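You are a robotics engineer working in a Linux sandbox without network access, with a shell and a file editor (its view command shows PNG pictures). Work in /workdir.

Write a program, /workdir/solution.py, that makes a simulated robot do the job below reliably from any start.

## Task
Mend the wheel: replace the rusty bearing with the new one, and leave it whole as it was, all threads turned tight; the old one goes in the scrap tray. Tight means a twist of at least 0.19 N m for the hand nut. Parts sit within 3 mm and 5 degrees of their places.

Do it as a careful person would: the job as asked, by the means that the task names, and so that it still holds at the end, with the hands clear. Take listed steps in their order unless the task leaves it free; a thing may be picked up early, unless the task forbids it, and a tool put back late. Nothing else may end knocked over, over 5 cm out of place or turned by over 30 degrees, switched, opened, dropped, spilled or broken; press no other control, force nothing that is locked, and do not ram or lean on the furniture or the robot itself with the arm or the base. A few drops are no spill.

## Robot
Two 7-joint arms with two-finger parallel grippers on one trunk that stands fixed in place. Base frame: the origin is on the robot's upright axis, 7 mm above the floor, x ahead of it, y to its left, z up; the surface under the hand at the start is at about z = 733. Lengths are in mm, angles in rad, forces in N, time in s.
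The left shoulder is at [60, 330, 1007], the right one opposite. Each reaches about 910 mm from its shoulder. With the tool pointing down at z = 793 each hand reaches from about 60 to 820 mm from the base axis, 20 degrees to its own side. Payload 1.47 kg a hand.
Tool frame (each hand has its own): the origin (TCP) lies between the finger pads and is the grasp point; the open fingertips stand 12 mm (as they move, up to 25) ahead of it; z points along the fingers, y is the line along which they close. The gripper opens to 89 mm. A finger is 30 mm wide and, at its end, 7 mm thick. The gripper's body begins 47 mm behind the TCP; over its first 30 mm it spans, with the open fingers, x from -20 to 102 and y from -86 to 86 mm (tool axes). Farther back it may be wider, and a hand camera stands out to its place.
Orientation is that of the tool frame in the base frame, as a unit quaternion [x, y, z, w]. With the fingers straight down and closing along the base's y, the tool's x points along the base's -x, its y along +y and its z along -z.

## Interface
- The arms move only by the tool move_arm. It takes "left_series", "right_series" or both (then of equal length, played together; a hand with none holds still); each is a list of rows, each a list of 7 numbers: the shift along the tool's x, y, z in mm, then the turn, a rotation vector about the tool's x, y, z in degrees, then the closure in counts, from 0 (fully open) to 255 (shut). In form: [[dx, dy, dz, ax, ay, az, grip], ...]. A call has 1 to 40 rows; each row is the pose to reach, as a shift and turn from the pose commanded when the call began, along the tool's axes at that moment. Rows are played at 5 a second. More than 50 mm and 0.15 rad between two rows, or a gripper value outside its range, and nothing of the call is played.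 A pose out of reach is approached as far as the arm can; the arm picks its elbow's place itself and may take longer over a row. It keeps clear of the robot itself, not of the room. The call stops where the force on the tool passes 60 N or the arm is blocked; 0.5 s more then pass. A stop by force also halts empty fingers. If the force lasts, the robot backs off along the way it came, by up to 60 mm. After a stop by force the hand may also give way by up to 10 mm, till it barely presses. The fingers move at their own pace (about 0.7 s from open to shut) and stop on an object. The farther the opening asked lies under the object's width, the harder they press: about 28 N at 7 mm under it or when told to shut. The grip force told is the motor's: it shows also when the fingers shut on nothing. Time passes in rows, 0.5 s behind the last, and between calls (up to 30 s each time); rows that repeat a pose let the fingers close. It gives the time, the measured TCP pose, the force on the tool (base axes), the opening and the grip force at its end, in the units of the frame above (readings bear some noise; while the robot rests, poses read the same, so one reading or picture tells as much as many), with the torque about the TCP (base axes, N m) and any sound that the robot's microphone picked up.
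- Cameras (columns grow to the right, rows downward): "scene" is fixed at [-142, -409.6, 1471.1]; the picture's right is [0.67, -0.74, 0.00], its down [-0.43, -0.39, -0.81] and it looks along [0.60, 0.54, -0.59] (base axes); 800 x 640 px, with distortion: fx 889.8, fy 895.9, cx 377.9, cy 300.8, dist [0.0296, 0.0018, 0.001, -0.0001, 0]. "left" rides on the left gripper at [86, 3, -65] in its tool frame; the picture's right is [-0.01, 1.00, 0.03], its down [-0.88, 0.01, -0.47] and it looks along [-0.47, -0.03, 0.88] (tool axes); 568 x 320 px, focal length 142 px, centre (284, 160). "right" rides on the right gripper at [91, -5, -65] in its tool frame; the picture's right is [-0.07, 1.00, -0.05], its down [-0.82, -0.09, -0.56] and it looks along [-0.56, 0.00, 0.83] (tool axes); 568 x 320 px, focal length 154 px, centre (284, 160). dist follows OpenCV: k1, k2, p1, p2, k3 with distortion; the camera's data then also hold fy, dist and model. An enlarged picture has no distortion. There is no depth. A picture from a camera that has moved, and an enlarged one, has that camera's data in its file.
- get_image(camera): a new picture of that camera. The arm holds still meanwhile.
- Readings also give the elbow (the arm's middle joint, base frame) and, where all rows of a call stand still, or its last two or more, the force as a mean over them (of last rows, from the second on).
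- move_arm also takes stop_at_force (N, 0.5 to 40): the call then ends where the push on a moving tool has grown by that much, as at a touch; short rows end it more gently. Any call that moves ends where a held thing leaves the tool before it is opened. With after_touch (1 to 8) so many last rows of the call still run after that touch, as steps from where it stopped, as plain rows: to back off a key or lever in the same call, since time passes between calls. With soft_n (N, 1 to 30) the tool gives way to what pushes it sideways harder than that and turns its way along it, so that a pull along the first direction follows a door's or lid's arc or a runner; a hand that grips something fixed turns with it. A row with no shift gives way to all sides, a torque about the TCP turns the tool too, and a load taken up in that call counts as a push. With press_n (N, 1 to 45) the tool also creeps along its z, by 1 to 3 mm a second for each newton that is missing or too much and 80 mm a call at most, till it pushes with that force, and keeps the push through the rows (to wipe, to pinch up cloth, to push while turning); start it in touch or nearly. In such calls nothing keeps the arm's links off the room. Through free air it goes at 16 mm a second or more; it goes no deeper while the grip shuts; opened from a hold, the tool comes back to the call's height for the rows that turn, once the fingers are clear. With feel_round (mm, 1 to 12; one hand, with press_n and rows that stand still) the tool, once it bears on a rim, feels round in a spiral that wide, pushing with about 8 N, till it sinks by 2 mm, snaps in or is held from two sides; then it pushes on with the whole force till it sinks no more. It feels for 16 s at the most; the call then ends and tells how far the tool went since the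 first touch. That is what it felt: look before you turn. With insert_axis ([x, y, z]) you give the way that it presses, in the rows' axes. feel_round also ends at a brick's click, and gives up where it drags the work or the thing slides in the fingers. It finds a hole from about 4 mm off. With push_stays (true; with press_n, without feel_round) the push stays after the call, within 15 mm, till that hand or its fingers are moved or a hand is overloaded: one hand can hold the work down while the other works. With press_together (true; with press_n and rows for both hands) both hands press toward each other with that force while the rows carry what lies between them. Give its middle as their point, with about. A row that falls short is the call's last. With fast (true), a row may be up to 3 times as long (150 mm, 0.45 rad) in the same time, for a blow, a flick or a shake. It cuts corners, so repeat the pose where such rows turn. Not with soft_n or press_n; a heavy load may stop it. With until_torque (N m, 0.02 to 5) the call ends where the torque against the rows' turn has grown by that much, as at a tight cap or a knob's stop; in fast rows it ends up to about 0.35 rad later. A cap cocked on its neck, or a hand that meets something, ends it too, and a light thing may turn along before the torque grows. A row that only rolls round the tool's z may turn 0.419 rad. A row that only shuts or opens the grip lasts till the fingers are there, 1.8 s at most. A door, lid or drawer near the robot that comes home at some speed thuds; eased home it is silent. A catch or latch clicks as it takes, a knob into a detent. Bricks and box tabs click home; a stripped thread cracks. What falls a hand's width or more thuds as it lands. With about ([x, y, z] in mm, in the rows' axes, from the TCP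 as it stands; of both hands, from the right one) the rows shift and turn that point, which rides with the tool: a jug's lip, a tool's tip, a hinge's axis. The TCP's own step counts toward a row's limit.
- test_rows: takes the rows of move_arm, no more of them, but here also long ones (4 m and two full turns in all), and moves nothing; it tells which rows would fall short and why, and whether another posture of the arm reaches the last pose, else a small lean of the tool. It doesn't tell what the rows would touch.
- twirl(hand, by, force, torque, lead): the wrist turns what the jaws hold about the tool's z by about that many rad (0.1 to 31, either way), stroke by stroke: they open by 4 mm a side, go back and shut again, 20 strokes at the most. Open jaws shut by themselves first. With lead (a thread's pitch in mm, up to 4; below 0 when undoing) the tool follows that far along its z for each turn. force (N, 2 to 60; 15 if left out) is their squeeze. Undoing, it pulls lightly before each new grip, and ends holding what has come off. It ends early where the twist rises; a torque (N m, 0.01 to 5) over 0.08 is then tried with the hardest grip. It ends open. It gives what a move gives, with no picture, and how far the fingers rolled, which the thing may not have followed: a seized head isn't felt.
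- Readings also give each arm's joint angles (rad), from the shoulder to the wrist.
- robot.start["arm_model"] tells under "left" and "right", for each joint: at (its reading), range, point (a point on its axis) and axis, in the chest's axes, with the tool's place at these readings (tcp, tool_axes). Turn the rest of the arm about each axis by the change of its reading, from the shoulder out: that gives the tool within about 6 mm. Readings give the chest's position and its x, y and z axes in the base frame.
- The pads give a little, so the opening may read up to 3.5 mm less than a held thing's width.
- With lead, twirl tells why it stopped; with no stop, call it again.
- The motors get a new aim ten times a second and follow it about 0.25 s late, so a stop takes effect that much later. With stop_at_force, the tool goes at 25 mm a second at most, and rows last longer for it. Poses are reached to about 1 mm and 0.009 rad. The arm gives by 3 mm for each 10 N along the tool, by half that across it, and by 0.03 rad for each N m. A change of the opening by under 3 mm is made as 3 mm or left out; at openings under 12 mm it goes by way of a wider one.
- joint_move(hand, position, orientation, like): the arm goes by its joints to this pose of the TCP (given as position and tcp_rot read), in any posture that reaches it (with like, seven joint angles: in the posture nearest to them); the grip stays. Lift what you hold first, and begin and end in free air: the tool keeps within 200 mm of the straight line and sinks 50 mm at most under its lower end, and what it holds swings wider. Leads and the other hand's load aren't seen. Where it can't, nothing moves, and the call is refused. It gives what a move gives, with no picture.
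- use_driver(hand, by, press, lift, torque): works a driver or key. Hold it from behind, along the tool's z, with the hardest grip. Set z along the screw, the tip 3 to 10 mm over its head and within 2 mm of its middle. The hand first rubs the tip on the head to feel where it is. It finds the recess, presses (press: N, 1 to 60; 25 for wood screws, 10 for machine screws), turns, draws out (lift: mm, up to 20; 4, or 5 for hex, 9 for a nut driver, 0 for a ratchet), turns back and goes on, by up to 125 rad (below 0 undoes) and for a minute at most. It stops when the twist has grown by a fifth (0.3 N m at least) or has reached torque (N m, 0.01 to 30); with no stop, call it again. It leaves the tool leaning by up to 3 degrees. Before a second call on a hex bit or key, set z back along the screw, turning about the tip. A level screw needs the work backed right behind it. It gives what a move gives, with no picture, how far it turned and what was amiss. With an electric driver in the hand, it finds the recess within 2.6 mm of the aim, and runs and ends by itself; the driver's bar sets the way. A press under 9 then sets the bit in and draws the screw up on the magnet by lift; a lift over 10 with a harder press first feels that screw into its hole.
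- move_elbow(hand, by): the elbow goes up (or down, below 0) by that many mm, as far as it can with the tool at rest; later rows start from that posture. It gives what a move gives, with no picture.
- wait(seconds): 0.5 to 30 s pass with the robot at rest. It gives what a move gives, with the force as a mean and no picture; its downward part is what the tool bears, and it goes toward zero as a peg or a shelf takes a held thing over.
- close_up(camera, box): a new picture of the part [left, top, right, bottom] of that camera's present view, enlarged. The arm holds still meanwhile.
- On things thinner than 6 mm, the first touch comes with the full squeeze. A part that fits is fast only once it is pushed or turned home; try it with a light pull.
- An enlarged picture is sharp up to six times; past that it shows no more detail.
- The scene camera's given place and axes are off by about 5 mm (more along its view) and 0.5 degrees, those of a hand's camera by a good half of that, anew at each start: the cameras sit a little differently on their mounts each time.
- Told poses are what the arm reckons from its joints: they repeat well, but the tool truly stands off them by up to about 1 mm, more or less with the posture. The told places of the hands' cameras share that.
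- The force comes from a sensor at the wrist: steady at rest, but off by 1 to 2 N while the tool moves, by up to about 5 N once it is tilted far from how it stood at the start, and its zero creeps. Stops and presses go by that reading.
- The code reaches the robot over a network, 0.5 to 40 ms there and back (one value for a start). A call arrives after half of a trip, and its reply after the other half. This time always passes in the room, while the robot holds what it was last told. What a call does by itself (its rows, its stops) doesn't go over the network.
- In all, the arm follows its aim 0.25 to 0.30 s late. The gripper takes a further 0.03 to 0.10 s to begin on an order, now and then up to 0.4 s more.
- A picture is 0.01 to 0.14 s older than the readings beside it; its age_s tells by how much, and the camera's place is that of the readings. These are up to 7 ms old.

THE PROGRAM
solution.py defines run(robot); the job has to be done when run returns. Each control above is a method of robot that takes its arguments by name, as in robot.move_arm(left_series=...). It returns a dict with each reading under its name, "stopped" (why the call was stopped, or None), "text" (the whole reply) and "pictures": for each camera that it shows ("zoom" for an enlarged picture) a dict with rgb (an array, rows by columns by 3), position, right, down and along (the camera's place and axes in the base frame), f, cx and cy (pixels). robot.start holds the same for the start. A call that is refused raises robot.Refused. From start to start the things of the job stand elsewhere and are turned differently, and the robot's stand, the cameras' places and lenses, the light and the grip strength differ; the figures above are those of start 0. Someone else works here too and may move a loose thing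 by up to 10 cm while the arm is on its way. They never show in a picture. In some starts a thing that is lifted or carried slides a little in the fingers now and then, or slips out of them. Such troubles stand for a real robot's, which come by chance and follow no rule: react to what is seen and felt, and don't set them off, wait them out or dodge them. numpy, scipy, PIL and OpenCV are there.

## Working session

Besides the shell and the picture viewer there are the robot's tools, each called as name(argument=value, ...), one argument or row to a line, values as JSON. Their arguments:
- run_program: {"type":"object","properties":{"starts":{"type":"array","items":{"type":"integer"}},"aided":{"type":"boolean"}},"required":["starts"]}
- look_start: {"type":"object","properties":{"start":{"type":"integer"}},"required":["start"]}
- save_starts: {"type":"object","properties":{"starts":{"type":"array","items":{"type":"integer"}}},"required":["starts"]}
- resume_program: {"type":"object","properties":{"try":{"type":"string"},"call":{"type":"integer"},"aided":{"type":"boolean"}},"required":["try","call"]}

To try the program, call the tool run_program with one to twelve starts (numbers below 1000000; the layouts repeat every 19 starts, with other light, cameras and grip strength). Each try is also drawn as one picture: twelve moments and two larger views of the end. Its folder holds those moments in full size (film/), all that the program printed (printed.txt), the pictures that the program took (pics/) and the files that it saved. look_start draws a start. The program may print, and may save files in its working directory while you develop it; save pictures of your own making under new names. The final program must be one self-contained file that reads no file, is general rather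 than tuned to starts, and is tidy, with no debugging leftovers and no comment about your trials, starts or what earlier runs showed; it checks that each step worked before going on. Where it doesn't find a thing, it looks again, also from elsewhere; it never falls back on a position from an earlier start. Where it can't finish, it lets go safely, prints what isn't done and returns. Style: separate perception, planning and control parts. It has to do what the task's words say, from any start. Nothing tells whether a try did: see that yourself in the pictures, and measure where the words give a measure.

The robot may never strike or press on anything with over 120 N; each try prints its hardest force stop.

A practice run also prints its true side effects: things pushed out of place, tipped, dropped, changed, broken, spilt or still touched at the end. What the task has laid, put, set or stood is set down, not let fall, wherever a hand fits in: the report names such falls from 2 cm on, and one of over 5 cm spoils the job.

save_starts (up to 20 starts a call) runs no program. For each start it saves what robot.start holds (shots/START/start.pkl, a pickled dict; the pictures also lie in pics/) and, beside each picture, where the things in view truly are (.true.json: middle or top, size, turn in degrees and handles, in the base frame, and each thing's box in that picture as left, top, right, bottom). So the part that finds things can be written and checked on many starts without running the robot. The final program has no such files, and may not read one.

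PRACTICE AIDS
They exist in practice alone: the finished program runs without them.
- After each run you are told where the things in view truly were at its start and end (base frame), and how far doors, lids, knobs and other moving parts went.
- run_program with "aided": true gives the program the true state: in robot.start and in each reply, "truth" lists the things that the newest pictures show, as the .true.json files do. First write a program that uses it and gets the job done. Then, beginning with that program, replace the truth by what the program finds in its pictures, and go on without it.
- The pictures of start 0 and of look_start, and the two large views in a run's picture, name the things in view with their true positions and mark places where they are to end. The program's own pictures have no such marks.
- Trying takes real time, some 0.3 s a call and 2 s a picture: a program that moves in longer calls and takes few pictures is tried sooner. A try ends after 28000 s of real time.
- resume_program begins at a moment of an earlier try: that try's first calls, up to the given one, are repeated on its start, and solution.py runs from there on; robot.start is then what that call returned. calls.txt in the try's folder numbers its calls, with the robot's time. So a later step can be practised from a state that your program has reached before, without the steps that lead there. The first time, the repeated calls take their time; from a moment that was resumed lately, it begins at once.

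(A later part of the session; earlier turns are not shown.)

View /workdir/runs/011_start0/film.png

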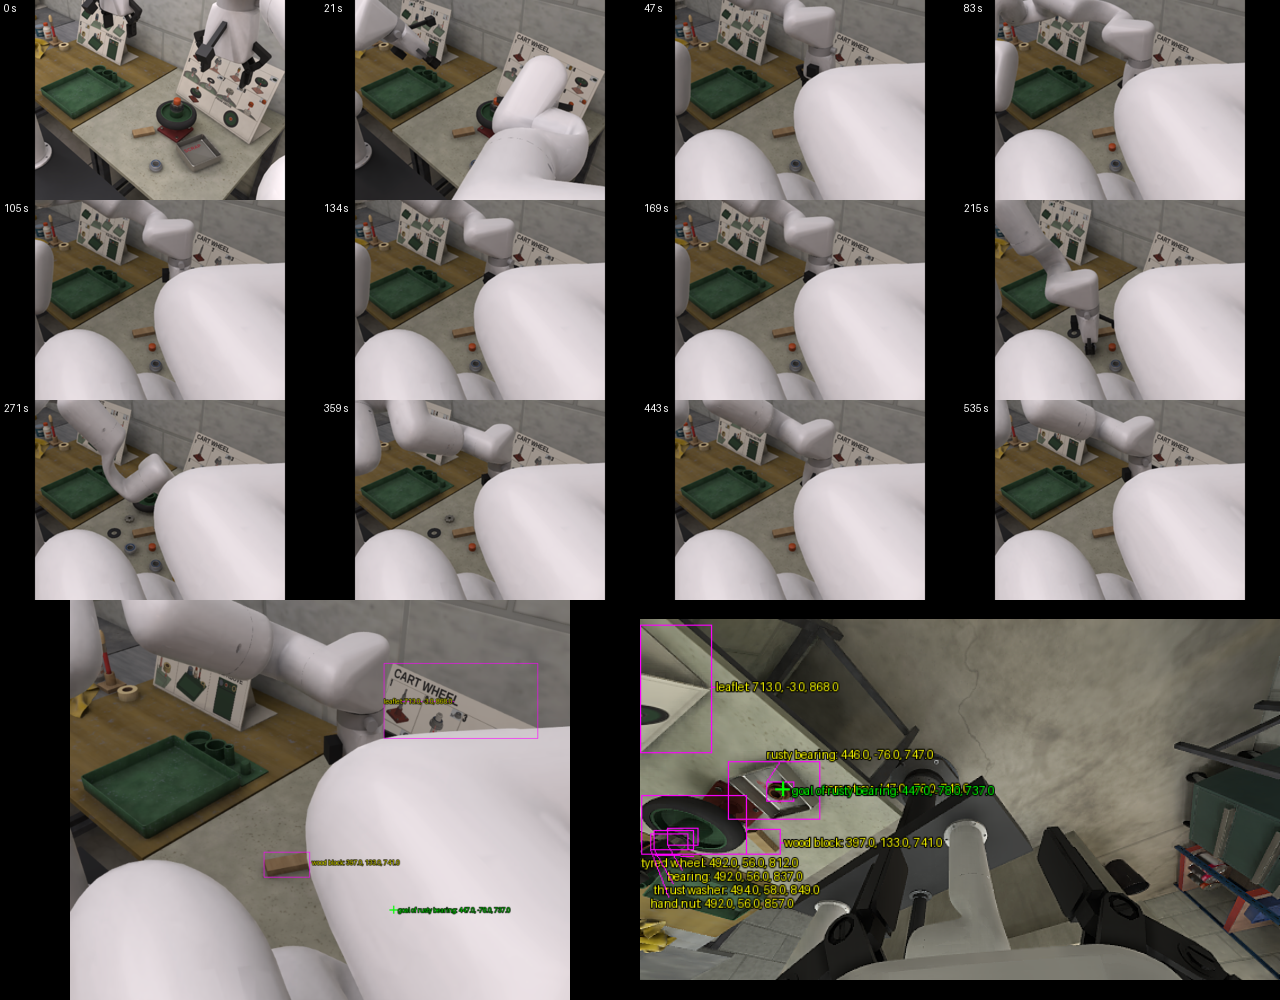

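```bash
cd /workdir && cat > lg.sh <<'EOF'
#!/bin/bash
# lg.sh run from to [width]: detailed log of calls from..to
awk -v a=$2 -v b=$3 '{n=substr($1,2)+0} n>=a && n<=b' /workdir/runs/$1/log.txt | sed 's/np.float64//g; s/\([0-9]\.[0-9][0-9]\)[0-9]*/\1/g; s/  */ /g; s/stopped in row/SR/; s/the force on the tool changed/dF/; s/stop_at_force/saf/; s/, /,/g' | cut -c1-${4:-170}
EOF
cat > sg.sh <<'EOF'
#!/bin/bash
grep -v '^#[0-9]*    ' /workdir/runs/$1/log.txt | grep -v 'cand\|STEP' | awk -v a=${2:-0} -v b=${3:-99999} '{n=substr($1,2)+0} n>=a && n<=b' | sed 's/np.float64//g; s/\([0-9]\.[0-9][0-9]\)[0-9]*/\1/g; s/  */ /g' | cut -c1-170
EOF
chmod +x lg.sh sg.sh; ./lg.sh 011_start0 297 299; ./lg.sh 011_start0 317 319;  ./lg.sh 011_start0 337 348; ./lg.sh 011_start0 396 411 260; ./lg.sh 011_start0 429 430 300; grep -n "60 N\|passed\|block" runs/011_start0/log.txt | cut -c1-300
```

```text
#297 move_ l t=359.0 p=[492.2 56.1 864.1] h=-32.4 tl=-0.0 F=[0.1,0.1,-4.6] Mz=0.02 o=42.0 q7=-0.54 {'saf': 6} ['stops so far: 1,the hardest at 60 N','SR 2 (left hand): dF
#297 put on upper bearing 0.96
#298 move_ l t=360.0 p=[492.7 55.2 866.1] h=-32.4 tl=-0.0 F=[-0.1,-0.2,0.1] Mz=0.01 o=56.4 q7=-0.54 ['stops so far: 1,the hardest at 60 N']
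#299 move_ l t=361.3 p=[492. 55.2 919.4] h=-32.4 tl=0.2 F=[0.0,-0.3,0.0] Mz=0.01 o=56.4 q7=-0.49 ['stops so far: 1,the hardest at 60 N']
#317 move_ l t=378.8 p=[492.1 56. 870.3] h=-32.0 tl=0.1 F=[0.1,-0.1,0.2] Mz=0.01 o=51.3 q7=-0.50 {'saf': 6} ['stops so far: 1,the hardest at 60 N','SR 1 (left hand): dF b
#317 put on washer 0.92
#318 move_ l t=379.8 p=[492.1 56. 870.2] h=-32.6 tl=0.0 F=[-0.1,-0.4,-0.3] Mz=0.01 o=65.1 q7=-0.51 ['stops so far: 1,the hardest at 60 N']
#319 move_ l t=381.1 p=[491.9 56.3 917.8] h=-32.6 tl=0.1 F=[-0.1,-0.5,-0.1] Mz=0.0 o=65.1 q7=-0.46 ['stops so far: 1,the hardest at 60 N']
#337 move_ l t=398.2 p=[492.2 55.8 884.6] h=102.7 tl=-0.2 F=[-0.3,-0.5,0.7] Mz=0.02 o=36.3 q7=1.66 {'saf': 6} ['stops so far: 1,the hardest at 60 N','SR 1 (left hand): dF
#337 put on nut 9.09
#338 move_ l t=398.9 p=[492.2 55.8 884.6] h=102.7 tl=-0.1 F=[-3.4,1.7,2.9] Mz=0.01 o=36.3 q7=1.66 ['stops so far: 1,the hardest at 60 N']
#339 move_ l t=401.1 p=[492.2 55.8 883.9] h=-51.4 tl=-0.1 F=[-3.9,1.9,3.2] Mz=0.03 o=36.3 q7=-0.80 {'until_torque': 0.15} ['stops so far: 1,the hardest at 60 N']
#340 move_ l t=402.8 p=[492. 55.8 883. ] h=-167.3 tl=-0.1 F=[-2.8,1.5,2.0] Mz=0.04 o=36.3 q7=-2.60 {'until_torque': 0.15} ['stops so far: 1,the hardest at 60 N']
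#341 move_ l t=403.6 p=[492. 55.8 883. ] h=-167.3 tl=-0.1 F=[-2.7,1.5,0.7] Mz=0.03 o=36.3 q7=-2.60 ['stops so far: 1,the hardest at 60 N']
#342 move_ l t=404.7 p=[492. 55.8 883. ] h=-167.3 tl=-0.1 F=[-1.7,1.7,-7.8] Mz=0.02 o=36.3 q7=-2.60 ['stops so far: 1,the hardest at 60 N']
#343 move_ l t=405.4 p=[492. 55.8 883. ] h=-167.3 tl=-0.1 F=[-4.4,3.4,-1.5] Mz=0.01 o=36.3 q7=-2.60 ['stops so far: 1,the hardest at 60 N']
#343 thread True
#344 move_ l t=407.2 p=[492.1 55.7 883.3] h=-167.3 tl=-0.1 F=[0.2,0.0,0.2] Mz=0.01 o=50.1 q7=-2.60 ['stops so far: 1,the hardest at 60 N']
#345 move_ l t=409.3 p=[492.5 55.3 882.7] h=-9.8 tl=-0.1 F=[-0.1,-0.1,-0.4] Mz=0.01 o=50.1 q7=-0.15 ['stops so far: 1,the hardest at 60 N']
#346 move_ l t=410.8 p=[492.9 54.7 883.6] h=102.9 tl=0.2 F=[0.2,-0.2,-0.1] Mz=0.01 o=50.1 q7=1.67 ['stops so far: 1,the hardest at 60 N']
#347 move_ l t=412.0 p=[492.5 54.5 883.4] h=102.5 tl=0.3 F=[0.3,-0.6,-0.2] Mz=0.0 o=36.3 q7=1.66 ['stops so far: 1,the hardest at 60 N']
#348 move_ l t=412.7 p=[492.5 54.6 883.4] h=102.5 tl=0.3 F=[-0.3,-0.5,2.3] Mz=-0.01 o=36.3 q7=1.66 ['stops so far: 1,the hardest at 60 N']
#396 move_ l t=483.7 p=[492.2 56. 876.8] h=102.7 tl=0.0 F=[-0.2,-0.5,-0.4] Mz=0.01 o=50.1 q7=1.65 ['stops so far: 1,the hardest at 60 N']
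#397 move_ l t=484.8 p=[492. 55.8 876.5] h=102.7 tl=0.0 F=[0.2,-0.3,0.1] Mz=0.01 o=36.3 q7=1.65 ['stops so far: 1,the hardest at 60 N']
#398 move_ l t=485.6 p=[492.1 55.8 876.5] h=102.7 tl=0.0 F=[-0.5,-0.2,2.6] Mz=0.01 o=36.3 q7=1.65 ['stops so far: 1,the hardest at 60 N']
#399 move_ l t=492.7 p=[492. 55.5 875.9] h=-59.7 tl=-0.1 F=[0.1,0.0,3.3] Mz=0.04 o=36.3 q7=-0.96 {'until_torque': 0.15} ['stops so far: 1,the hardest at 60 N']
#400 move_ l t=497.7 p=[492.1 55.4 875.4] h=-167.6 tl=-0.0 F=[-0.1,0.0,3.2] Mz=0.07 o=36.3 q7=-2.63 {'until_torque': 0.15} ['stops so far: 1,the hardest at 60 N']
#401 move_ l t=498.4 p=[492.1 55.4 875.4] h=-167.7 tl=-0.0 F=[0.8,0.0,0.5] Mz=-0.02 o=36.3 q7=-2.63 ['stops so far: 1,the hardest at 60 N']
#402 move_ l t=499.6 p=[492.1 55.4 875.4] h=-167.6 tl=-0.0 F=[2.5,-1.1,-3.9] Mz=-0.01 o=36.3 q7=-2.63 ['stops so far: 1,the hardest at 60 N']
#403 move_ l t=500.3 p=[492.1 55.4 875.4] h=-167.6 tl=-0.0 F=[0.3,-0.2,0.4] Mz=0.01 o=36.3 q7=-2.63 ['stops so far: 1,the hardest at 60 N']
#403 thread True
#404 move_ l t=501.2 p=[492. 55.3 875.4] h=-167.6 tl=0.0 F=[-0.3,-0.4,-0.1] Mz=0.01 o=50.1 q7=-2.63 ['stops so far: 1,the hardest at 60 N']
#405 move_ l t=503.2 p=[491.9 55.7 875. ] h=-9.8 tl=-0.2 F=[0.1,-0.4,-0.1] Mz=0.02 o=50.1 q7=-0.18 ['stops so far: 1,the hardest at 60 N']
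#406 move_ l t=504.7 p=[492.1 55.4 875.5] h=102.7 tl=-0.0 F=[0.2,-0.1,-0.1] Mz=0.01 o=50.1 q7=1.65 ['stops so far: 1,the hardest at 60 N']
#407 move_ l t=505.9 p=[492.2 55.5 875.3] h=102.6 tl=0.1 F=[1.4,0.0,-0.2] Mz=0.0 o=36.3 q7=1.65 ['stops so far: 1,the hardest at 60 N']
#408 move_ l t=506.6 p=[492.2 55.5 875.3] h=102.6 tl=0.1 F=[-0.4,0.2,2.2] Mz=0.0 o=36.3 q7=1.65 ['stops so far: 1,the hardest at 60 N']
#409 move_ l t=508.2 p=[492.1 55.6 875.2] h=86.2 tl=-0.1 F=[1.0,0.4,0.3] Mz=-0.13 o=36.3 q7=1.38 {'until_torque': 0.15} ['stops so far: 1,the hardest at 60 N','SR 4 (left hand): the torque grew by the amount asked; the commanded pose is now the measured one']
#410 wait l t=509.7 p=[492.1 55.6 875.2] h=86.2 tl=-0.1 F=[0.5,0.3,0.0] Mz=-0.13 o=36.3 q7=1.38 {'seconds': 1} ['stops so far: 1,the hardest at 60 N']
#411 move_ l t=510.7 p=[492.1 55.6 875.2] h=86.4 tl=-0.1 F=[0.2,0.1,-0.1] Mz=0.01 o=50.1 q7=1.38 ['stops so far: 1,the hardest at 60 N']
#429 move_ l t=533.4 p=[492.3 55.6 891.3] h=-32.3 tl=-0.1 F=[1.0,-0.7,-2.7] Mz=0.04 o=25.2 q7=-0.39 {'saf': 6} ['heard: snap','stops so far: 1,the hardest at 60 N','SR 1 (left hand): dF by as much as was asked; the commanded pose now li']
#429 put on cap -0.22
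#430 move_ l t=534.7 p=[493.3 55. 888.6] h=-32.5 tl=0.4 F=[-12.9,5.1,32.5] Mz=0.05 o=25.2 q7=-0.40 {'saf': 40} ['stops so far: 1,the hardest at 60 N']
#430 real 507.87 cpu 24.58
143:#161    move_ l t=197.5 p=[323.3 215.5 755.3] h=-23.5 tl=0.0 F=[0.3, -0.4, 0.5] Mz=0.01 o=51.3 q7=-0.105 {'stop_at_force': 3.0} ['stops so far: 1, the hardest at 60 N', 'stopped in row 2 (left hand): the force on the tool passed its limit at 60 N (the readings are from after the ']
145:#162    move_ l t=198.4 p=[323.3 215.5 755.3] h=-23.5 tl=0.0 F=[0.2, -0.3, -0.1] Mz=0.01 o=65.1 q7=-0.105  ['stops so far: 1, the hardest at 60 N']
146:#163    move_ l t=199.8 p=[323.  215.8 800.3] h=-23.4 tl=0.2 F=[-0.1, -0.3, -0.3] Mz=0.01 o=65.1 q7=-0.182  ['stops so far: 1, the hardest at 60 N']
148:#164    move_ l t=202.5 p=[493.   55.  917.5] h=-32.6 tl=0.0 F=[0.0, -0.4, -0.2] Mz=0.02 o=88.8 q7=0.101  ['stops so far: 1, the hardest at 60 N']
150:#167    move_ l t=203.3 p=[492.7  55.2 917.5] h=-32.6 tl=-0.0 F=[-0.2, -0.2, -0.4] Mz=0.02 o=88.8 q7=0.099  ['stops so far: 1, the hardest at 60 N']
151:#168    move_ l t=204.5 p=[491.6  54.7 875.6] h=-32.5 tl=-0.0 F=[-0.3, -0.1, 0.6] Mz=0.01 o=56.7 q7=0.134  ['stops so far: 1, the hardest at 60 N']
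152:#169    move_ l t=205.5 p=[491.8  55.7 863. ] h=-32.6 tl=0.0 F=[-0.1, -0.6, 0.3] Mz=0.01 o=56.7 q7=0.141 {'stop_at_force': 5} ['stops so far: 1, the hardest at 60 N']
153:#170    move_ l t=207.0 p=[491.7  55.8 863.1] h=-32.2 tl=-0.0 F=[0.1, -0.4, 0.1] Mz=-0.01 o=43.2 q7=0.15  ['stops so far: 1, the hardest at 60 N']
155:#173    move_ l t=209.3 p=[491.6  55.3 921.1] h=-32.2 tl=-0.0 F=[-0.6, -0.4, -0.8] Mz=0.01 o=43.2 q7=0.103  ['stops so far: 1, the hardest at 60 N']
156:#174    move_ l t=212.5 p=[302.3 105.5 814.4] h=-42.7 tl=0.1 F=[0.3, -0.5, -0.9] Mz=0.02 o=43.2 q7=-0.176  ['stops so far: 1, the hardest at 60 N']
158:#176    move_ l t=215.2 p=[302.6 106.2 769.6] h=-42.7 tl=0.2 F=[-0.5, -0.3, 0.8] Mz=0.02 o=43.2 q7=-0.017 {'stop_at_force': 3.0} ['stops so far: 1, the hardest at 60 N', 'stopped in row 2 (left hand): the force on the tool changed by as much as was asked; the commanded pose now li']
160:#177    move_ l t=216.2 p=[302.7 106.2 769.6] h=-42.7 tl=0.2 F=[0.2, -0.3, -0.2] Mz=0.01 o=57.3 q7=-0.019  ['stops so far: 1, the hardest at 60 N']
161:#178    move_ l t=217.5 p=[302.4 106.1 814.8] h=-42.7 tl=0.2 F=[0.1, -0.2, -0.1] Mz=0.0 o=57.3 q7=-0.194  ['stops so far: 1, the hardest at 60 N']
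163:#179    move_ l t=219.9 p=[492.7  55.5 916.7] h=-32.6 tl=-0.3 F=[0.1, -0.1, -0.3] Mz=0.01 o=88.8 q7=0.105  ['stops so far: 1, the hardest at 60 N']
165:#182    move_ l t=220.8 p=[491.4  54.9 918.1] h=-32.6 tl=-0.1 F=[0.1, -0.2, 0.0] Mz=0.01 o=88.8 q7=0.105  ['stops so far: 1, the hardest at 60 N']
166:#183    move_ l t=221.9 p=[492.4  55.2 866.4] h=-32.6 tl=-0.1 F=[0.0, 0.0, 0.5] Mz=0.01 o=62.7 q7=0.147  ['stops so far: 1, the hardest at 60 N']
167:#184    move_ l t=223.4 p=[491.9  55.5 840.7] h=-32.2 tl=-0.3 F=[-0.2, -0.1, 0.1] Mz=0.01 o=62.7 q7=0.18 {'stop_at_force': 5} ['stops so far: 1, the hardest at 60 N']
168:#185    move_ l t=224.9 p=[492.1  55.5 840.9] h=-32.2 tl=-0.1 F=[0.0, -0.6, 0.1] Mz=0.01 o=49.2 q7=0.18  ['stops so far: 1, the hardest at 60 N']
170:#188    move_ l t=228.3 p=[492.9  55.2 940. ] h=-32.2 tl=-0.1 F=[-0.2, -0.4, -6.3] Mz=0.01 o=49.2 q7=0.094  ['stops so far: 1, the hardest at 60 N']
171:#189    move_ l t=231.4 p=[542.2 235.9 832.1] h=-10.9 tl=0.1 F=[0.3, 0.0, -5.4] Mz=0.01 o=49.2 q7=0.127  ['stops so far: 1, the hardest at 60 N']
173:#191    move_ l t=234.1 p=[541.6 236.5 787.9] h=-11.0 tl=-0.3 F=[0.1, 0.1, -5.7] Mz=0.01 o=49.2 q7=0.162 {'stop_at_force': 3.0} ['stops so far: 1, the hardest at 60 N', 'stopped in row 2 (left hand): the force on the tool changed by as much as was asked; the commanded pose now li']
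175:#192    move_ l t=235.1 p=[542.5 236.2 788.1] h=-11.0 tl=-0.2 F=[-0.3, -0.1, 0.0] Mz=0.0 o=62.7 q7=0.162  ['stops so far: 1, the hardest at 60 N']
176:#193    move_ l t=236.4 p=[541.1 236.1 832.7] h=-11.0 tl=-0.3 F=[0.2, -0.4, -0.3] Mz=0.01 o=62.7 q7=0.115  ['stops so far: 1, the hardest at 60 N']
178:#194    move_ l t=238.6 p=[491.3  54.8 917.3] h=-32.5 tl=0.3 F=[0.1, 0.2, -0.1] Mz=0.01 o=88.8 q7=0.108  ['stops so far: 1, the hardest at 60 N']
180:#197    move_ l t=239.4 p=[492.4  56.1 918.4] h=-32.4 tl=0.3 F=[0.1, -0.1, 0.2] Mz=0.01 o=88.8 q7=0.106  ['stops so far: 1, the hardest at 60 N']
181:#198    move_ l t=240.8 p=[492.4  55.1 856.6] h=-32.5 tl=0.0 F=[-0.2, 0.0, 0.2] Mz=0.02 o=41.1 q7=0.162  ['stops so far: 1, the hardest at 60 N']
182:#199    move_ l t=242.1 p=[491.7  55.3 837.3] h=-32.5 tl=0.0 F=[0.2, -0.6, 0.4] Mz=0.01 o=41.1 q7=0.182 {'stop_at_force': 5} ['stops so far: 1, the hardest at 60 N']
183:#200    move_ l t=243.0 p=[491.6  55.3 837.2] h=-32.5 tl=0.0 F=[0.3, -0.2, 0.4] Mz=0.01 o=27.6 q7=0.182  ['stops so far: 1, the hardest at 60 N']
185:#203    move_ l t=245.9 p=[492.   54.8 925.1] h=-32.5 tl=0.0 F=[0.3, -0.3, -0.6] Mz=0.01 o=27.6 q7=0.101  ['stops so far: 1, the hardest at 60 N']
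186:#204    move_ l t=249.2 p=[321.9 -84.8 819.1] h=-57.2 tl=0.1 F=[-0.2, -0.4, -0.4] Mz=0.02 o=27.3 q7=0.265  ['stops so far: 1, the hardest at 60 N']
188:#206    move_ l t=252.0 p=[323.  -84.4 773.5] h=-57.8 tl=0.0 F=[0.2, -0.5, 0.5] Mz=0.02 o=27.3 q7=0.328 {'stop_at_force': 3.0} ['stops so far: 1, the hardest at 60 N', 'stopped in row 2 (left hand): the force on the tool changed by as much as was asked; the commanded pose now li']
190:#207    move_ l t=253.0 p=[322.9 -84.3 773.5] h=-57.8 tl=0.0 F=[0.0, -0.3, -0.1] Mz=0.02 o=41.7 q7=0.328  ['stops so far: 1, the hardest at 60 N']
191:#208    move_ l t=254.3 p=[322.4 -83.9 818.5] h=-57.6 tl=-0.2 F=[0.2, -0.2, -0.2] Mz=0.01 o=41.7 q7=0.264  ['stops so far: 1, the hardest at 60 N']
193:#209    move_ l t=256.8 p=[491.9  55.9 918.4] h=-32.4 tl=0.0 F=[0.0, -0.2, 0.2] Mz=0.01 o=88.5 q7=0.105  ['stops so far: 1, the hardest at 60 N']
195:#212    move_ l t=258.7 p=[488.   57.2 917.9] h=-32.3 tl=39.9 F=[-0.3, -0.9, -1.5] Mz=0.05 o=88.5 q7=-0.394  ['stops so far: 1, the hardest at 60 N']
196:#213    move_ l t=260.7 p=[488.8  57.  830.5] h=-32.3 tl=40.0 F=[-0.2, -0.7, -0.9] Mz=0.06 o=57.6 q7=0.005  ['stops so far: 1, the hardest at 60 N']
197:#214    move_ l t=262.4 p=[489.1  57.6 802.9] h=-32.3 tl=39.9 F=[0.1, -0.7, -0.8] Mz=0.04 o=57.6 q7=0.024 {'stop_at_force': 5} ['stops so far: 1, the hardest at 60 N']
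198:#215    move_ l t=264.0 p=[489.1  57.6 803.1] h=-32.2 tl=40.0 F=[-0.1, -1.1, -0.3] Mz=0.05 o=43.2 q7=0.024  ['stops so far: 1, the hardest at 60 N']
200:#218    move_ l t=267.5 p=[489.1  58.5 910.9] h=-32.2 tl=39.9 F=[0.3, -0.9, -1.6] Mz=0.03 o=43.2 q7=0.056  ['stops so far: 1, the hardest at 60 N']
201:#219    move_ l t=270.9 p=[445.6 -75.6 857.8] h=-66.7 tl=40.2 F=[0.0, 0.2, -2.2] Mz=-0.03 o=43.2 q7=-1.82  ['stops so far: 1, the hardest at 60 N']
203:#221    move_ l t=273.9 p=[442.  -74.6 808.4] h=-26.6 tl=40.1 F=[0.6, -0.6, -1.9] Mz=0.03 o=43.2 q7=-1.934  ['stops so far: 1, the hardest at 60 N']
205:#223    move_ l t=276.7 p=[442.7 -74.5 764.5] h=-26.6 tl=40.1 F=[0.7, -0.6, -0.4] Mz=0.0 o=43.2 q7=-1.874 {'stop_at_force': 3.0} ['stops so far: 1, the hardest at 60 N', 'stopped in row 2 (left hand): the force on the tool changed by as much as was asked; the commanded pose now li']
207:#224    move_ l t=277.6 p=[442.7 -74.5 764.5] h=-26.6 tl=40.1 F=[0.3, -0.5, -0.7] Mz=0.02 o=57.6 q7=-1.874  ['stops so far: 1, the hardest at 60 N']
208:#225    move_ l t=279.0 p=[442.1 -74.3 810.2] h=-26.6 tl=40.1 F=[0.5, -0.5, -0.9] Mz=0.0 o=57.6 q7=-1.873  ['stops so far: 1, the hardest at 60 N']
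210:#226    move_ l t=280.7 p=[307.5  -3.8 812.5] h=-53.4 tl=39.8 F=[-0.1, -0.7, -0.6] Mz=0.01 o=88.8 q7=-2.466  ['stops so far: 1, the hardest at 60 N']
213:#229    move_ l t=281.7 p=[308.7  -3.  812.8] h=-53.2 tl=39.7 F=[0.2, -0.7, -1.0] Mz=0.01 o=88.8 q7=-2.464  ['stops so far: 1, the hardest at 60 N']
214:#230    move_ l t=282.7 p=[309.1  -3.2 787. ] h=-53.2 tl=40.3 F=[0.3, -0.3, -0.7] Mz=-0.02 o=57.6 q7=-2.375  ['stops so far: 1, the hardest at 60 N']
215:#231    move_ l t=284.7 p=[309.1  -3.8 759.8] h=-53.1 tl=40.0 F=[1.0, 0.2, 1.8] Mz=0.03 o=50.7 q7=-2.309 {'stop_at_force': 3.0} ['stops so far: 1, the hardest at 60 N', 'stopped in row 1 (left hand): the force on the tool changed by as much as was asked; the commanded pose now li']
216:#232    move_ l t=285.4 p=[308.9  -3.9 760.7] h=-53.5 tl=40.0 F=[0.1, -0.2, -0.7] Mz=-0.01 o=57.6 q7=-2.309  ['stops so far: 1, the hardest at 60 N']
217:#233    move_ l t=286.9 p=[308.1  -3.4 760.8] h=-53.5 tl=40.0 F=[-0.4, -0.9, -0.6] Mz=0.05 o=43.2 q7=-2.313  ['stops so far: 1, the hardest at 60 N']
219:#236    move_ l t=288.4 p=[308.7  -3.3 790.7] h=-53.5 tl=40.0 F=[0.2, -0.8, -1.5] Mz=0.02 o=43.2 q7=-2.365  ['stops so far: 1, the hardest at 60 N']
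221:#237    move_ l t=291.9 p=[488.8  57.5 912. ] h=-32.5 tl=39.7 F=[0.4, -0.5, -1.8] Mz=0.01 o=43.2 q7=-1.194  ['stops so far: 1, the hardest at 60 N']
223:#240    move_ l t=297.2 p=[489.4  57.3 804.9] h=-32.6 tl=39.8 F=[-0.1, -0.4, -0.3] Mz=0.01 o=43.2 q7=-1.517 {'stop_at_force': 6} ['stops so far: 1, the hardest at 60 N', 'stopped in row 3 (left hand): the force on the tool changed by as much as was asked; the commanded pose now li']
225:#241    move_ l t=298.2 p=[488.6  56.8 805.1] h=-32.6 tl=39.8 F=[0.3, -0.3, -0.9] Mz=-0.01 o=57.6 q7=-1.515  ['stops so far: 1, the hardest at 60 N']
226:#242    move_ l t=300.3 p=[488.1  57.4 917.9] h=-32.4 tl=39.8 F=[0.5, -0.4, -0.9] Mz=-0.01 o=57.6 q7=-1.178  ['stops so far: 1, the hardest at 60 N']
227:#243    move_ l t=302.3 p=[491.8  56.2 918.2] h=-32.5 tl=0.2 F=[0.2, -0.2, 0.1] Mz=0.01 o=88.5 q7=-0.541  ['stops so far: 1, the hardest at 60 N']
< truncated lines 100-146 >
311:#327    move_ l t=387.2 p=[414.8 227.  775.9] h=23.4 tl=0.2 F=[0.2, -0.3, -0.3] Mz=0.02 o=50.7 q7=-0.058  ['stops so far: 1, the hardest at 60 N']
312:#328    move_ l t=388.9 p=[414.5 226.5 755.5] h=23.5 tl=0.1 F=[0.1, -0.2, 0.2] Mz=0.01 o=50.7 q7=-0.089 {'stop_at_force': 3.0} ['stops so far: 1, the hardest at 60 N', 'stopped in row 1 (left hand): the force on the tool changed by as much as was asked; the commanded pose now li']
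313:#329    move_ l t=389.6 p=[414.4 226.5 757.6] h=23.5 tl=0.2 F=[0.0, -0.3, -0.2] Mz=0.01 o=50.7 q7=-0.086  ['stops so far: 1, the hardest at 60 N']
314:#330    move_ l t=390.8 p=[414.4 226.5 757.6] h=23.5 tl=0.2 F=[0.1, -0.2, -0.1] Mz=0.02 o=36.3 q7=-0.086  ['stops so far: 1, the hardest at 60 N']
316:#333    move_ l t=392.3 p=[414.7 227.3 787.4] h=23.5 tl=0.2 F=[0.3, -0.3, -1.4] Mz=0.01 o=36.3 q7=-0.028  ['stops so far: 1, the hardest at 60 N']
318:#334    move_ l t=396.1 p=[492.9  55.3 908.5] h=102.8 tl=-0.1 F=[0.3, -0.2, -1.3] Mz=0.01 o=36.3 q7=1.677  ['stops so far: 1, the hardest at 60 N']
320:#337    move_ l t=398.2 p=[492.2  55.8 884.6] h=102.7 tl=-0.2 F=[-0.3, -0.5, 0.7] Mz=0.02 o=36.3 q7=1.663 {'stop_at_force': 6} ['stops so far: 1, the hardest at 60 N', 'stopped in row 1 (left hand): the force on the tool changed by as much as was asked; the commanded pose now li']
322:#338    move_ l t=398.9 p=[492.2  55.8 884.6] h=102.7 tl=-0.1 F=[-3.4, 1.7, 2.9] Mz=0.01 o=36.3 q7=1.663  ['stops so far: 1, the hardest at 60 N']
323:#339    move_ l t=401.1 p=[492.2  55.8 883.9] h=-51.4 tl=-0.1 F=[-3.9, 1.9, 3.2] Mz=0.03 o=36.3 q7=-0.806 {'until_torque': 0.15} ['stops so far: 1, the hardest at 60 N']
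324:#340    move_ l t=402.8 p=[492.   55.8 883. ] h=-167.3 tl=-0.1 F=[-2.8, 1.5, 2.0] Mz=0.04 o=36.3 q7=-2.609 {'until_torque': 0.15} ['stops so far: 1, the hardest at 60 N']
325:#341    move_ l t=403.6 p=[492.   55.8 883. ] h=-167.3 tl=-0.1 F=[-2.7, 1.5, 0.7] Mz=0.03 o=36.3 q7=-2.609  ['stops so far: 1, the hardest at 60 N']
326:#342    move_ l t=404.7 p=[492.   55.8 883. ] h=-167.3 tl=-0.1 F=[-1.7, 1.7, -7.8] Mz=0.02 o=36.3 q7=-2.609  ['stops so far: 1, the hardest at 60 N']
327:#343    move_ l t=405.4 p=[492.   55.8 883. ] h=-167.3 tl=-0.1 F=[-4.4, 3.4, -1.5] Mz=0.01 o=36.3 q7=-2.609  ['stops so far: 1, the hardest at 60 N']
329:#344    move_ l t=407.2 p=[492.1  55.7 883.3] h=-167.3 tl=-0.1 F=[0.2, 0.0, 0.2] Mz=0.01 o=50.1 q7=-2.609  ['stops so far: 1, the hardest at 60 N']
330:#345    move_ l t=409.3 p=[492.5  55.3 882.7] h=-9.8 tl=-0.1 F=[-0.1, -0.1, -0.4] Mz=0.01 o=50.1 q7=-0.159  ['stops so far: 1, the hardest at 60 N']
331:#346    move_ l t=410.8 p=[492.9  54.7 883.6] h=102.9 tl=0.2 F=[0.2, -0.2, -0.1] Mz=0.01 o=50.1 q7=1.67  ['stops so far: 1, the hardest at 60 N']
332:#347    move_ l t=412.0 p=[492.5  54.5 883.4] h=102.5 tl=0.3 F=[0.3, -0.6, -0.2] Mz=0.0 o=36.3 q7=1.667  ['stops so far: 1, the hardest at 60 N']
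333:#348    move_ l t=412.7 p=[492.5  54.6 883.4] h=102.5 tl=0.3 F=[-0.3, -0.5, 2.3] Mz=-0.01 o=36.3 q7=1.667  ['stops so far: 1, the hardest at 60 N']
334:#349    move_ l t=415.0 p=[491.4  56.4 882.3] h=-51.7 tl=-0.6 F=[-3.2, 3.2, 5.8] Mz=0.03 o=36.3 q7=-0.812 {'until_torque': 0.15} ['stops so far: 1, the hardest at 60 N']
335:#350    move_ l t=416.8 p=[493.1  55.8 881.8] h=-167.4 tl=-0.1 F=[-1.3, 1.6, 4.3] Mz=0.04 o=36.3 q7=-2.615 {'until_torque': 0.15} ['stops so far: 1, the hardest at 60 N']
336:#351    move_ l t=417.5 p=[493.1  55.8 881.8] h=-167.4 tl=-0.1 F=[-0.3, 2.0, 2.7] Mz=0.03 o=36.3 q7=-2.615  ['stops so far: 1, the hardest at 60 N']
337:#352    move_ l t=418.7 p=[493.1  55.8 881.8] h=-167.4 tl=-0.1 F=[3.0, 0.6, -1.8] Mz=0.01 o=36.3 q7=-2.613  ['stops so far: 1, the hardest at 60 N']
338:#353    move_ l t=419.4 p=[493.1  55.8 881.8] h=-167.4 tl=-0.1 F=[1.8, 1.7, -0.1] Mz=0.01 o=36.3 q7=-2.615  ['stops so far: 1, the hardest at 60 N']
340:#354    move_ l t=420.4 p=[492.   54.5 881.4] h=-167.4 tl=0.4 F=[0.5, -0.3, -0.1] Mz=0.0 o=50.1 q7=-2.618  ['stops so far: 1, the hardest at 60 N']
341:#355    move_ l t=422.3 p=[492.4  55.7 881.6] h=-9.9 tl=-0.2 F=[0.0, 0.0, -0.2] Mz=0.01 o=50.1 q7=-0.164  ['stops so far: 1, the hardest at 60 N']
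342:#356    move_ l t=423.9 p=[492.5  54.4 881.5] h=102.7 tl=0.1 F=[0.5, -0.2, -0.1] Mz=0.02 o=50.1 q7=1.665  ['stops so far: 1, the hardest at 60 N']
343:#357    move_ l t=424.8 p=[492.6  54.6 881.7] h=102.5 tl=0.1 F=[0.3, -0.2, 0.1] Mz=-0.01 o=36.3 q7=1.662  ['stops so far: 1, the hardest at 60 N']
344:#358    move_ l t=425.6 p=[492.6  54.6 881.7] h=102.5 tl=0.1 F=[2.4, -1.8, 1.6] Mz=0.01 o=36.3 q7=1.662  ['stops so far: 1, the hardest at 60 N']
345:#359    move_ l t=427.7 p=[491.5  56.6 881.1] h=-52.1 tl=-0.2 F=[-2.0, 1.1, 4.0] Mz=0.04 o=36.3 q7=-0.826 {'until_torque': 0.15} ['stops so far: 1, the hardest at 60 N']
346:#360    move_ l t=429.4 p=[493.   56.  880.5] h=-167.6 tl=-0.1 F=[1.1, 1.9, 2.0] Mz=0.04 o=36.3 q7=-2.618 {'until_torque': 0.15} ['stops so far: 1, the hardest at 60 N']
347:#361    move_ l t=430.2 p=[493.   56.  880.5] h=-167.6 tl=-0.1 F=[0.2, 2.7, 1.7] Mz=0.0 o=36.3 q7=-2.618  ['stops so far: 1, the hardest at 60 N']
348:#362    move_ l t=431.3 p=[493.   56.  880.5] h=-167.6 tl=-0.1 F=[2.6, 1.5, -1.6] Mz=0.03 o=36.3 q7=-2.618  ['stops so far: 1, the hardest at 60 N']
349:#363    move_ l t=432.1 p=[493.   56.  880.5] h=-167.6 tl=-0.1 F=[0.3, 2.9, 1.4] Mz=-0.01 o=36.3 q7=-2.618  ['stops so far: 1, the hardest at 60 N']
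351:#364    move_ l t=433.0 p=[492.4  55.3 880.5] h=-167.6 tl=-0.1 F=[-0.2, -0.1, -0.3] Mz=0.0 o=50.1 q7=-2.616  ['stops so far: 1, the hardest at 60 N']
352:#365    move_ l t=435.0 p=[492.1  55.8 880.2] h=-9.9 tl=-0.2 F=[0.0, -0.4, -0.3] Mz=0.01 o=50.1 q7=-0.169  ['stops so far: 1, the hardest at 60 N']
353:#366    move_ l t=436.5 p=[492.1  55.  880.7] h=102.8 tl=0.1 F=[0.2, -0.3, -0.1] Mz=0.02 o=50.1 q7=1.663  ['stops so far: 1, the hardest at 60 N']
354:#367    move_ l t=438.0 p=[492.3  55.2 880.7] h=102.7 tl=0.2 F=[0.3, -0.2, -0.5] Mz=0.0 o=36.3 q7=1.662  ['stops so far: 1, the hardest at 60 N']
355:#368    move_ l t=438.7 p=[492.3  55.2 880.7] h=102.7 tl=0.2 F=[-0.4, -0.1, 2.0] Mz=0.01 o=36.3 q7=1.662  ['stops so far: 1, the hardest at 60 N']
356:#369    move_ l t=440.9 p=[491.7  56.2 879.8] h=-51.8 tl=-0.2 F=[-2.4, 2.7, 3.4] Mz=0.03 o=36.3 q7=-0.824 {'until_torque': 0.15} ['stops so far: 1, the hardest at 60 N']
357:#370    move_ l t=442.6 p=[492.6  56.  879.2] h=-167.5 tl=-0.1 F=[0.3, 2.1, 4.0] Mz=0.03 o=36.3 q7=-2.623 {'until_torque': 0.15} ['stops so far: 1, the hardest at 60 N']
358:#371    move_ l t=443.4 p=[492.6  56.  879.2] h=-167.4 tl=-0.2 F=[2.0, 2.0, 2.5] Mz=-0.02 o=36.3 q7=-2.621  ['stops so far: 1, the hardest at 60 N']
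359:#372    move_ l t=444.5 p=[492.6  56.  879.2] h=-167.4 tl=-0.2 F=[4.4, 0.7, -2.9] Mz=0.0 o=36.3 q7=-2.62  ['stops so far: 1, the hardest at 60 N']
360:#373    move_ l t=445.2 p=[492.6  56.  879.2] h=-167.4 tl=-0.2 F=[2.4, 1.9, 0.5] Mz=-0.01 o=36.3 q7=-2.62  ['stops so far: 1, the hardest at 60 N']
362:#374    move_ l t=446.2 p=[492.5  55.7 878.5] h=-167.6 tl=0.2 F=[0.4, -0.1, -0.3] Mz=0.01 o=50.1 q7=-2.63  ['stops so far: 1, the hardest at 60 N']
363:#375    move_ l t=448.1 p=[492.6  55.3 879. ] h=-9.8 tl=-0.1 F=[0.5, -0.2, -0.1] Mz=0.01 o=50.1 q7=-0.169  ['stops so far: 1, the hardest at 60 N']
364:#376    move_ l t=449.7 p=[492.4  55.3 878.5] h=102.8 tl=0.2 F=[-0.1, -0.1, 0.0] Mz=0.0 o=50.1 q7=1.66  ['stops so far: 1, the hardest at 60 N']
365:#377    move_ l t=450.6 p=[492.4  55.3 878.6] h=102.6 tl=0.1 F=[-0.5, -0.3, 0.1] Mz=0.01 o=36.3 q7=1.66  ['stops so far: 1, the hardest at 60 N']
366:#378    move_ l t=451.4 p=[492.4  55.3 878.6] h=102.6 tl=0.1 F=[-0.8, -0.3, 2.3] Mz=-0.01 o=36.3 q7=1.66  ['stops so far: 1, the hardest at 60 N']
367:#379    move_ l t=453.5 p=[492.   56.3 878.1] h=-52.1 tl=-0.1 F=[-2.5, 2.5, 3.6] Mz=0.04 o=36.3 q7=-0.834 {'until_torque': 0.15} ['stops so far: 1, the hardest at 60 N']
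368:#380    move_ l t=455.2 p=[492.5  56.1 877.4] h=-168.1 tl=-0.1 F=[2.0, 1.1, 2.3] Mz=0.03 o=36.3 q7=-2.637 {'until_torque': 0.15} ['stops so far: 1, the hardest at 60 N']
369:#381    move_ l t=456.0 p=[492.5  56.1 877.4] h=-168.1 tl=-0.1 F=[2.1, 1.4, 0.9] Mz=0.02 o=36.3 q7=-2.635  ['stops so far: 1, the hardest at 60 N']
370:#382    move_ l t=457.1 p=[492.5  56.1 877.4] h=-168.1 tl=0.0 F=[5.4, -0.4, -5.2] Mz=0.01 o=36.3 q7=-2.635  ['stops so far: 1, the hardest at 60 N']
371:#383    move_ l t=457.9 p=[492.5  56.1 877.4] h=-168.1 tl=0.0 F=[2.3, 1.1, 0.8] Mz=0.01 o=36.3 q7=-2.635  ['stops so far: 1, the hardest at 60 N']
373:#384    move_ l t=458.8 p=[491.7  55.3 877.6] h=-167.6 tl=0.0 F=[0.2, 0.0, -0.2] Mz=0.01 o=50.1 q7=-2.627  ['stops so far: 1, the hardest at 60 N']
374:#385    move_ l t=460.8 p=[491.9  55.4 878. ] h=-9.9 tl=-0.1 F=[0.5, 0.2, 0.2] Mz=0.01 o=50.1 q7=-0.176  ['stops so far: 1, the hardest at 60 N']
375:#386    move_ l t=462.3 p=[491.8  55.1 877.9] h=102.7 tl=0.2 F=[0.0, 0.1, -0.2] Mz=0.01 o=50.1 q7=1.66  ['stops so far: 1, the hardest at 60 N']
376:#387    move_ l t=463.8 p=[492.1  55.4 877.9] h=102.3 tl=0.0 F=[0.1, -0.1, -0.4] Mz=0.03 o=36.3 q7=1.655  ['stops so far: 1, the hardest at 60 N']
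377:#388    move_ l t=464.5 p=[492.1  55.4 877.9] h=102.3 tl=0.0 F=[-0.3, -0.1, 2.2] Mz=0.03 o=36.3 q7=1.655  ['stops so far: 1, the hardest at 60 N']
378:#389    move_ l t=471.7 p=[492.1  56.1 877. ] h=-59.5 tl=-0.3 F=[0.0, -0.1, 2.9] Mz=0.04 o=36.3 q7=-0.953 {'until_torque': 0.15} ['stops so far: 1, the hardest at 60 N']
379:#390    move_ l t=476.6 p=[492.3  55.9 876.5] h=-167.7 tl=0.0 F=[0.1, 0.6, 3.3] Mz=0.04 o=36.3 q7=-2.634 {'until_torque': 0.15} ['stops so far: 1, the hardest at 60 N']
380:#391    move_ l t=477.4 p=[492.3  55.9 876.5] h=-167.7 tl=0.0 F=[0.7, 0.3, 0.4] Mz=-0.01 o=36.3 q7=-2.634  ['stops so far: 1, the hardest at 60 N']
381:#392    move_ l t=478.5 p=[492.3  55.9 876.5] h=-167.6 tl=0.0 F=[2.8, -0.8, -4.1] Mz=0.0 o=36.3 q7=-2.632  ['stops so far: 1, the hardest at 60 N']
382:#393    move_ l t=479.3 p=[492.3  55.9 876.5] h=-167.6 tl=0.0 F=[0.2, 0.1, -0.5] Mz=-0.01 o=36.3 q7=-2.632  ['stops so far: 1, the hardest at 60 N']
384:#394    move_ l t=480.2 p=[492.3  55.9 876.5] h=-167.6 tl=0.0 F=[0.2, -0.3, -0.1] Mz=0.02 o=50.1 q7=-2.632  ['stops so far: 1, the hardest at 60 N']
385:#395    move_ l t=482.1 p=[492.1  55.1 876.5] h=-9.8 tl=0.0 F=[0.0, -0.1, -0.8] Mz=0.01 o=50.1 q7=-0.176  ['stops so far: 1, the hardest at 60 N']
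386:#396    move_ l t=483.7 p=[492.2  56.  876.8] h=102.7 tl=0.0 F=[-0.2, -0.5, -0.4] Mz=0.01 o=50.1 q7=1.655  ['stops so far: 1, the hardest at 60 N']
387:#397    move_ l t=484.8 p=[492.   55.8 876.5] h=102.7 tl=0.0 F=[0.2, -0.3, 0.1] Mz=0.01 o=36.3 q7=1.655  ['stops so far: 1, the hardest at 60 N']
388:#398    move_ l t=485.6 p=[492.1  55.8 876.5] h=102.7 tl=0.0 F=[-0.5, -0.2, 2.6] Mz=0.01 o=36.3 q7=1.655  ['stops so far: 1, the hardest at 60 N']
389:#399    move_ l t=492.7 p=[492.   55.5 875.9] h=-59.7 tl=-0.1 F=[0.1, 0.0, 3.3] Mz=0.04 o=36.3 q7=-0.96 {'until_torque': 0.15} ['stops so far: 1, the hardest at 60 N']
390:#400    move_ l t=497.7 p=[492.1  55.4 875.4] h=-167.6 tl=-0.0 F=[-0.1, 0.0, 3.2] Mz=0.07 o=36.3 q7=-2.634 {'until_torque': 0.15} ['stops so far: 1, the hardest at 60 N']
391:#401    move_ l t=498.4 p=[492.1  55.4 875.4] h=-167.7 tl=-0.0 F=[0.8, 0.0, 0.5] Mz=-0.02 o=36.3 q7=-2.634  ['stops so far: 1, the hardest at 60 N']
392:#402    move_ l t=499.6 p=[492.1  55.4 875.4] h=-167.6 tl=-0.0 F=[2.5, -1.1, -3.9] Mz=-0.01 o=36.3 q7=-2.632  ['stops so far: 1, the hardest at 60 N']
393:#403    move_ l t=500.3 p=[492.1  55.4 875.4] h=-167.6 tl=-0.0 F=[0.3, -0.2, 0.4] Mz=0.01 o=36.3 q7=-2.632  ['stops so far: 1, the hardest at 60 N']
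395:#404    move_ l t=501.2 p=[492.   55.3 875.4] h=-167.6 tl=0.0 F=[-0.3, -0.4, -0.1] Mz=0.01 o=50.1 q7=-2.632  ['stops so far: 1, the hardest at 60 N']
396:#405    move_ l t=503.2 p=[491.9  55.7 875. ] h=-9.8 tl=-0.2 F=[0.1, -0.4, -0.1] Mz=0.02 o=50.1 q7=-0.182  ['stops so far: 1, the hardest at 60 N']
397:#406    move_ l t=504.7 p=[492.1  55.4 875.5] h=102.7 tl=-0.0 F=[0.2, -0.1, -0.1] Mz=0.01 o=50.1 q7=1.655  ['stops so far: 1, the hardest at 60 N']
398:#407    move_ l t=505.9 p=[492.2  55.5 875.3] h=102.6 tl=0.1 F=[1.4, 0.0, -0.2] Mz=0.0 o=36.3 q7=1.655  ['stops so far: 1, the hardest at 60 N']
399:#408    move_ l t=506.6 p=[492.2  55.5 875.3] h=102.6 tl=0.1 F=[-0.4, 0.2, 2.2] Mz=0.0 o=36.3 q7=1.655  ['stops so far: 1, the hardest at 60 N']
400:#409    move_ l t=508.2 p=[492.1  55.6 875.2] h=86.2 tl=-0.1 F=[1.0, 0.4, 0.3] Mz=-0.13 o=36.3 q7=1.384 {'until_torque': 0.15} ['stops so far: 1, the hardest at 60 N', 'stopped in row 4 (left hand): the torque grew by the amount asked; the commanded pose is now the measured one']
401:#410    wait l t=509.7 p=[492.1  55.6 875.2] h=86.2 tl=-0.1 F=[0.5, 0.3, 0.0] Mz=-0.13 o=36.3 q7=1.384 {'seconds': 1} ['stops so far: 1, the hardest at 60 N']
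402:#411    move_ l t=510.7 p=[492.1  55.6 875.2] h=86.4 tl=-0.1 F=[0.2, 0.1, -0.1] Mz=0.01 o=50.1 q7=1.388  ['stops so far: 1, the hardest at 60 N']
403:#412    move_ l t=511.8 p=[491.6  56.1 917.6] h=86.4 tl=-0.1 F=[0.2, 0.2, -0.2] Mz=0.02 o=50.1 q7=1.417  ['stops so far: 1, the hardest at 60 N']
404:#413    move_ l t=515.8 p=[492.5  54.9 918.5] h=-32.4 tl=-0.3 F=[-0.1, -0.2, -0.3] Mz=0.01 o=88.8 q7=-0.464  ['stops so far: 1, the hardest at 60 N']
407:#416    move_ l t=520.4 p=[363.1  55.1 812.4] h=-152.1 tl=0.1 F=[0.2, 0.0, -0.3] Mz=0.01 o=88.8 q7=-1.662  ['stops so far: 1, the hardest at 60 N']
410:#419    move_ l t=521.3 p=[363.2  55.5 812.1] h=-152.1 tl=0.0 F=[0.1, -0.2, -0.2] Mz=0.02 o=88.8 q7=-1.663  ['stops so far: 1, the hardest at 60 N']
411:#420    move_ l t=522.8 p=[362.6  56.7 783.7] h=-152.1 tl=0.0 F=[0.5, -0.1, -0.2] Mz=0.02 o=39.3 q7=-1.541  ['stops so far: 1, the hardest at 60 N']
412:#421    move_ l t=524.3 p=[362.9  56.4 760.2] h=-152.0 tl=0.0 F=[0.2, -0.2, -0.2] Mz=0.01 o=39.3 q7=-1.436 {'stop_at_force': 5} ['stops so far: 1, the hardest at 60 N']
413:#422    move_ l t=525.2 p=[362.9  56.3 760.3] h=-152.0 tl=0.0 F=[0.4, 0.1, -0.2] Mz=0.01 o=25.2 q7=-1.436  ['stops so far: 1, the hardest at 60 N']
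415:#425    move_ l t=526.7 p=[362.8  57.  789.7] h=-152.0 tl=0.0 F=[0.2, -0.3, -0.4] Mz=0.01 o=25.2 q7=-1.487  ['stops so far: 1, the hardest at 60 N']
417:#426    move_ l t=531.5 p=[492.2  55.6 912.7] h=-32.2 tl=-0.0 F=[0.1, -0.2, -0.1] Mz=0.01 o=25.2 q7=-0.367  ['stops so far: 1, the hardest at 60 N']
419:#429    move_ l t=533.4 p=[492.3  55.6 891.3] h=-32.3 tl=-0.1 F=[1.0, -0.7, -2.7] Mz=0.04 o=25.2 q7=-0.396 {'stop_at_force': 6} ['heard: snap', 'stops so far: 1, the hardest at 60 N', 'stopped in row 1 (left hand): the force on the tool changed by as much as was asked; the commanded pose now li'
421:#430    move_ l t=534.7 p=[493.3  55.  888.6] h=-32.5 tl=0.4 F=[-12.9, 5.1, 32.5] Mz=0.05 o=25.2 q7=-0.407 {'stop_at_force': 40} ['stops so far: 1, the hardest at 60 N']
```

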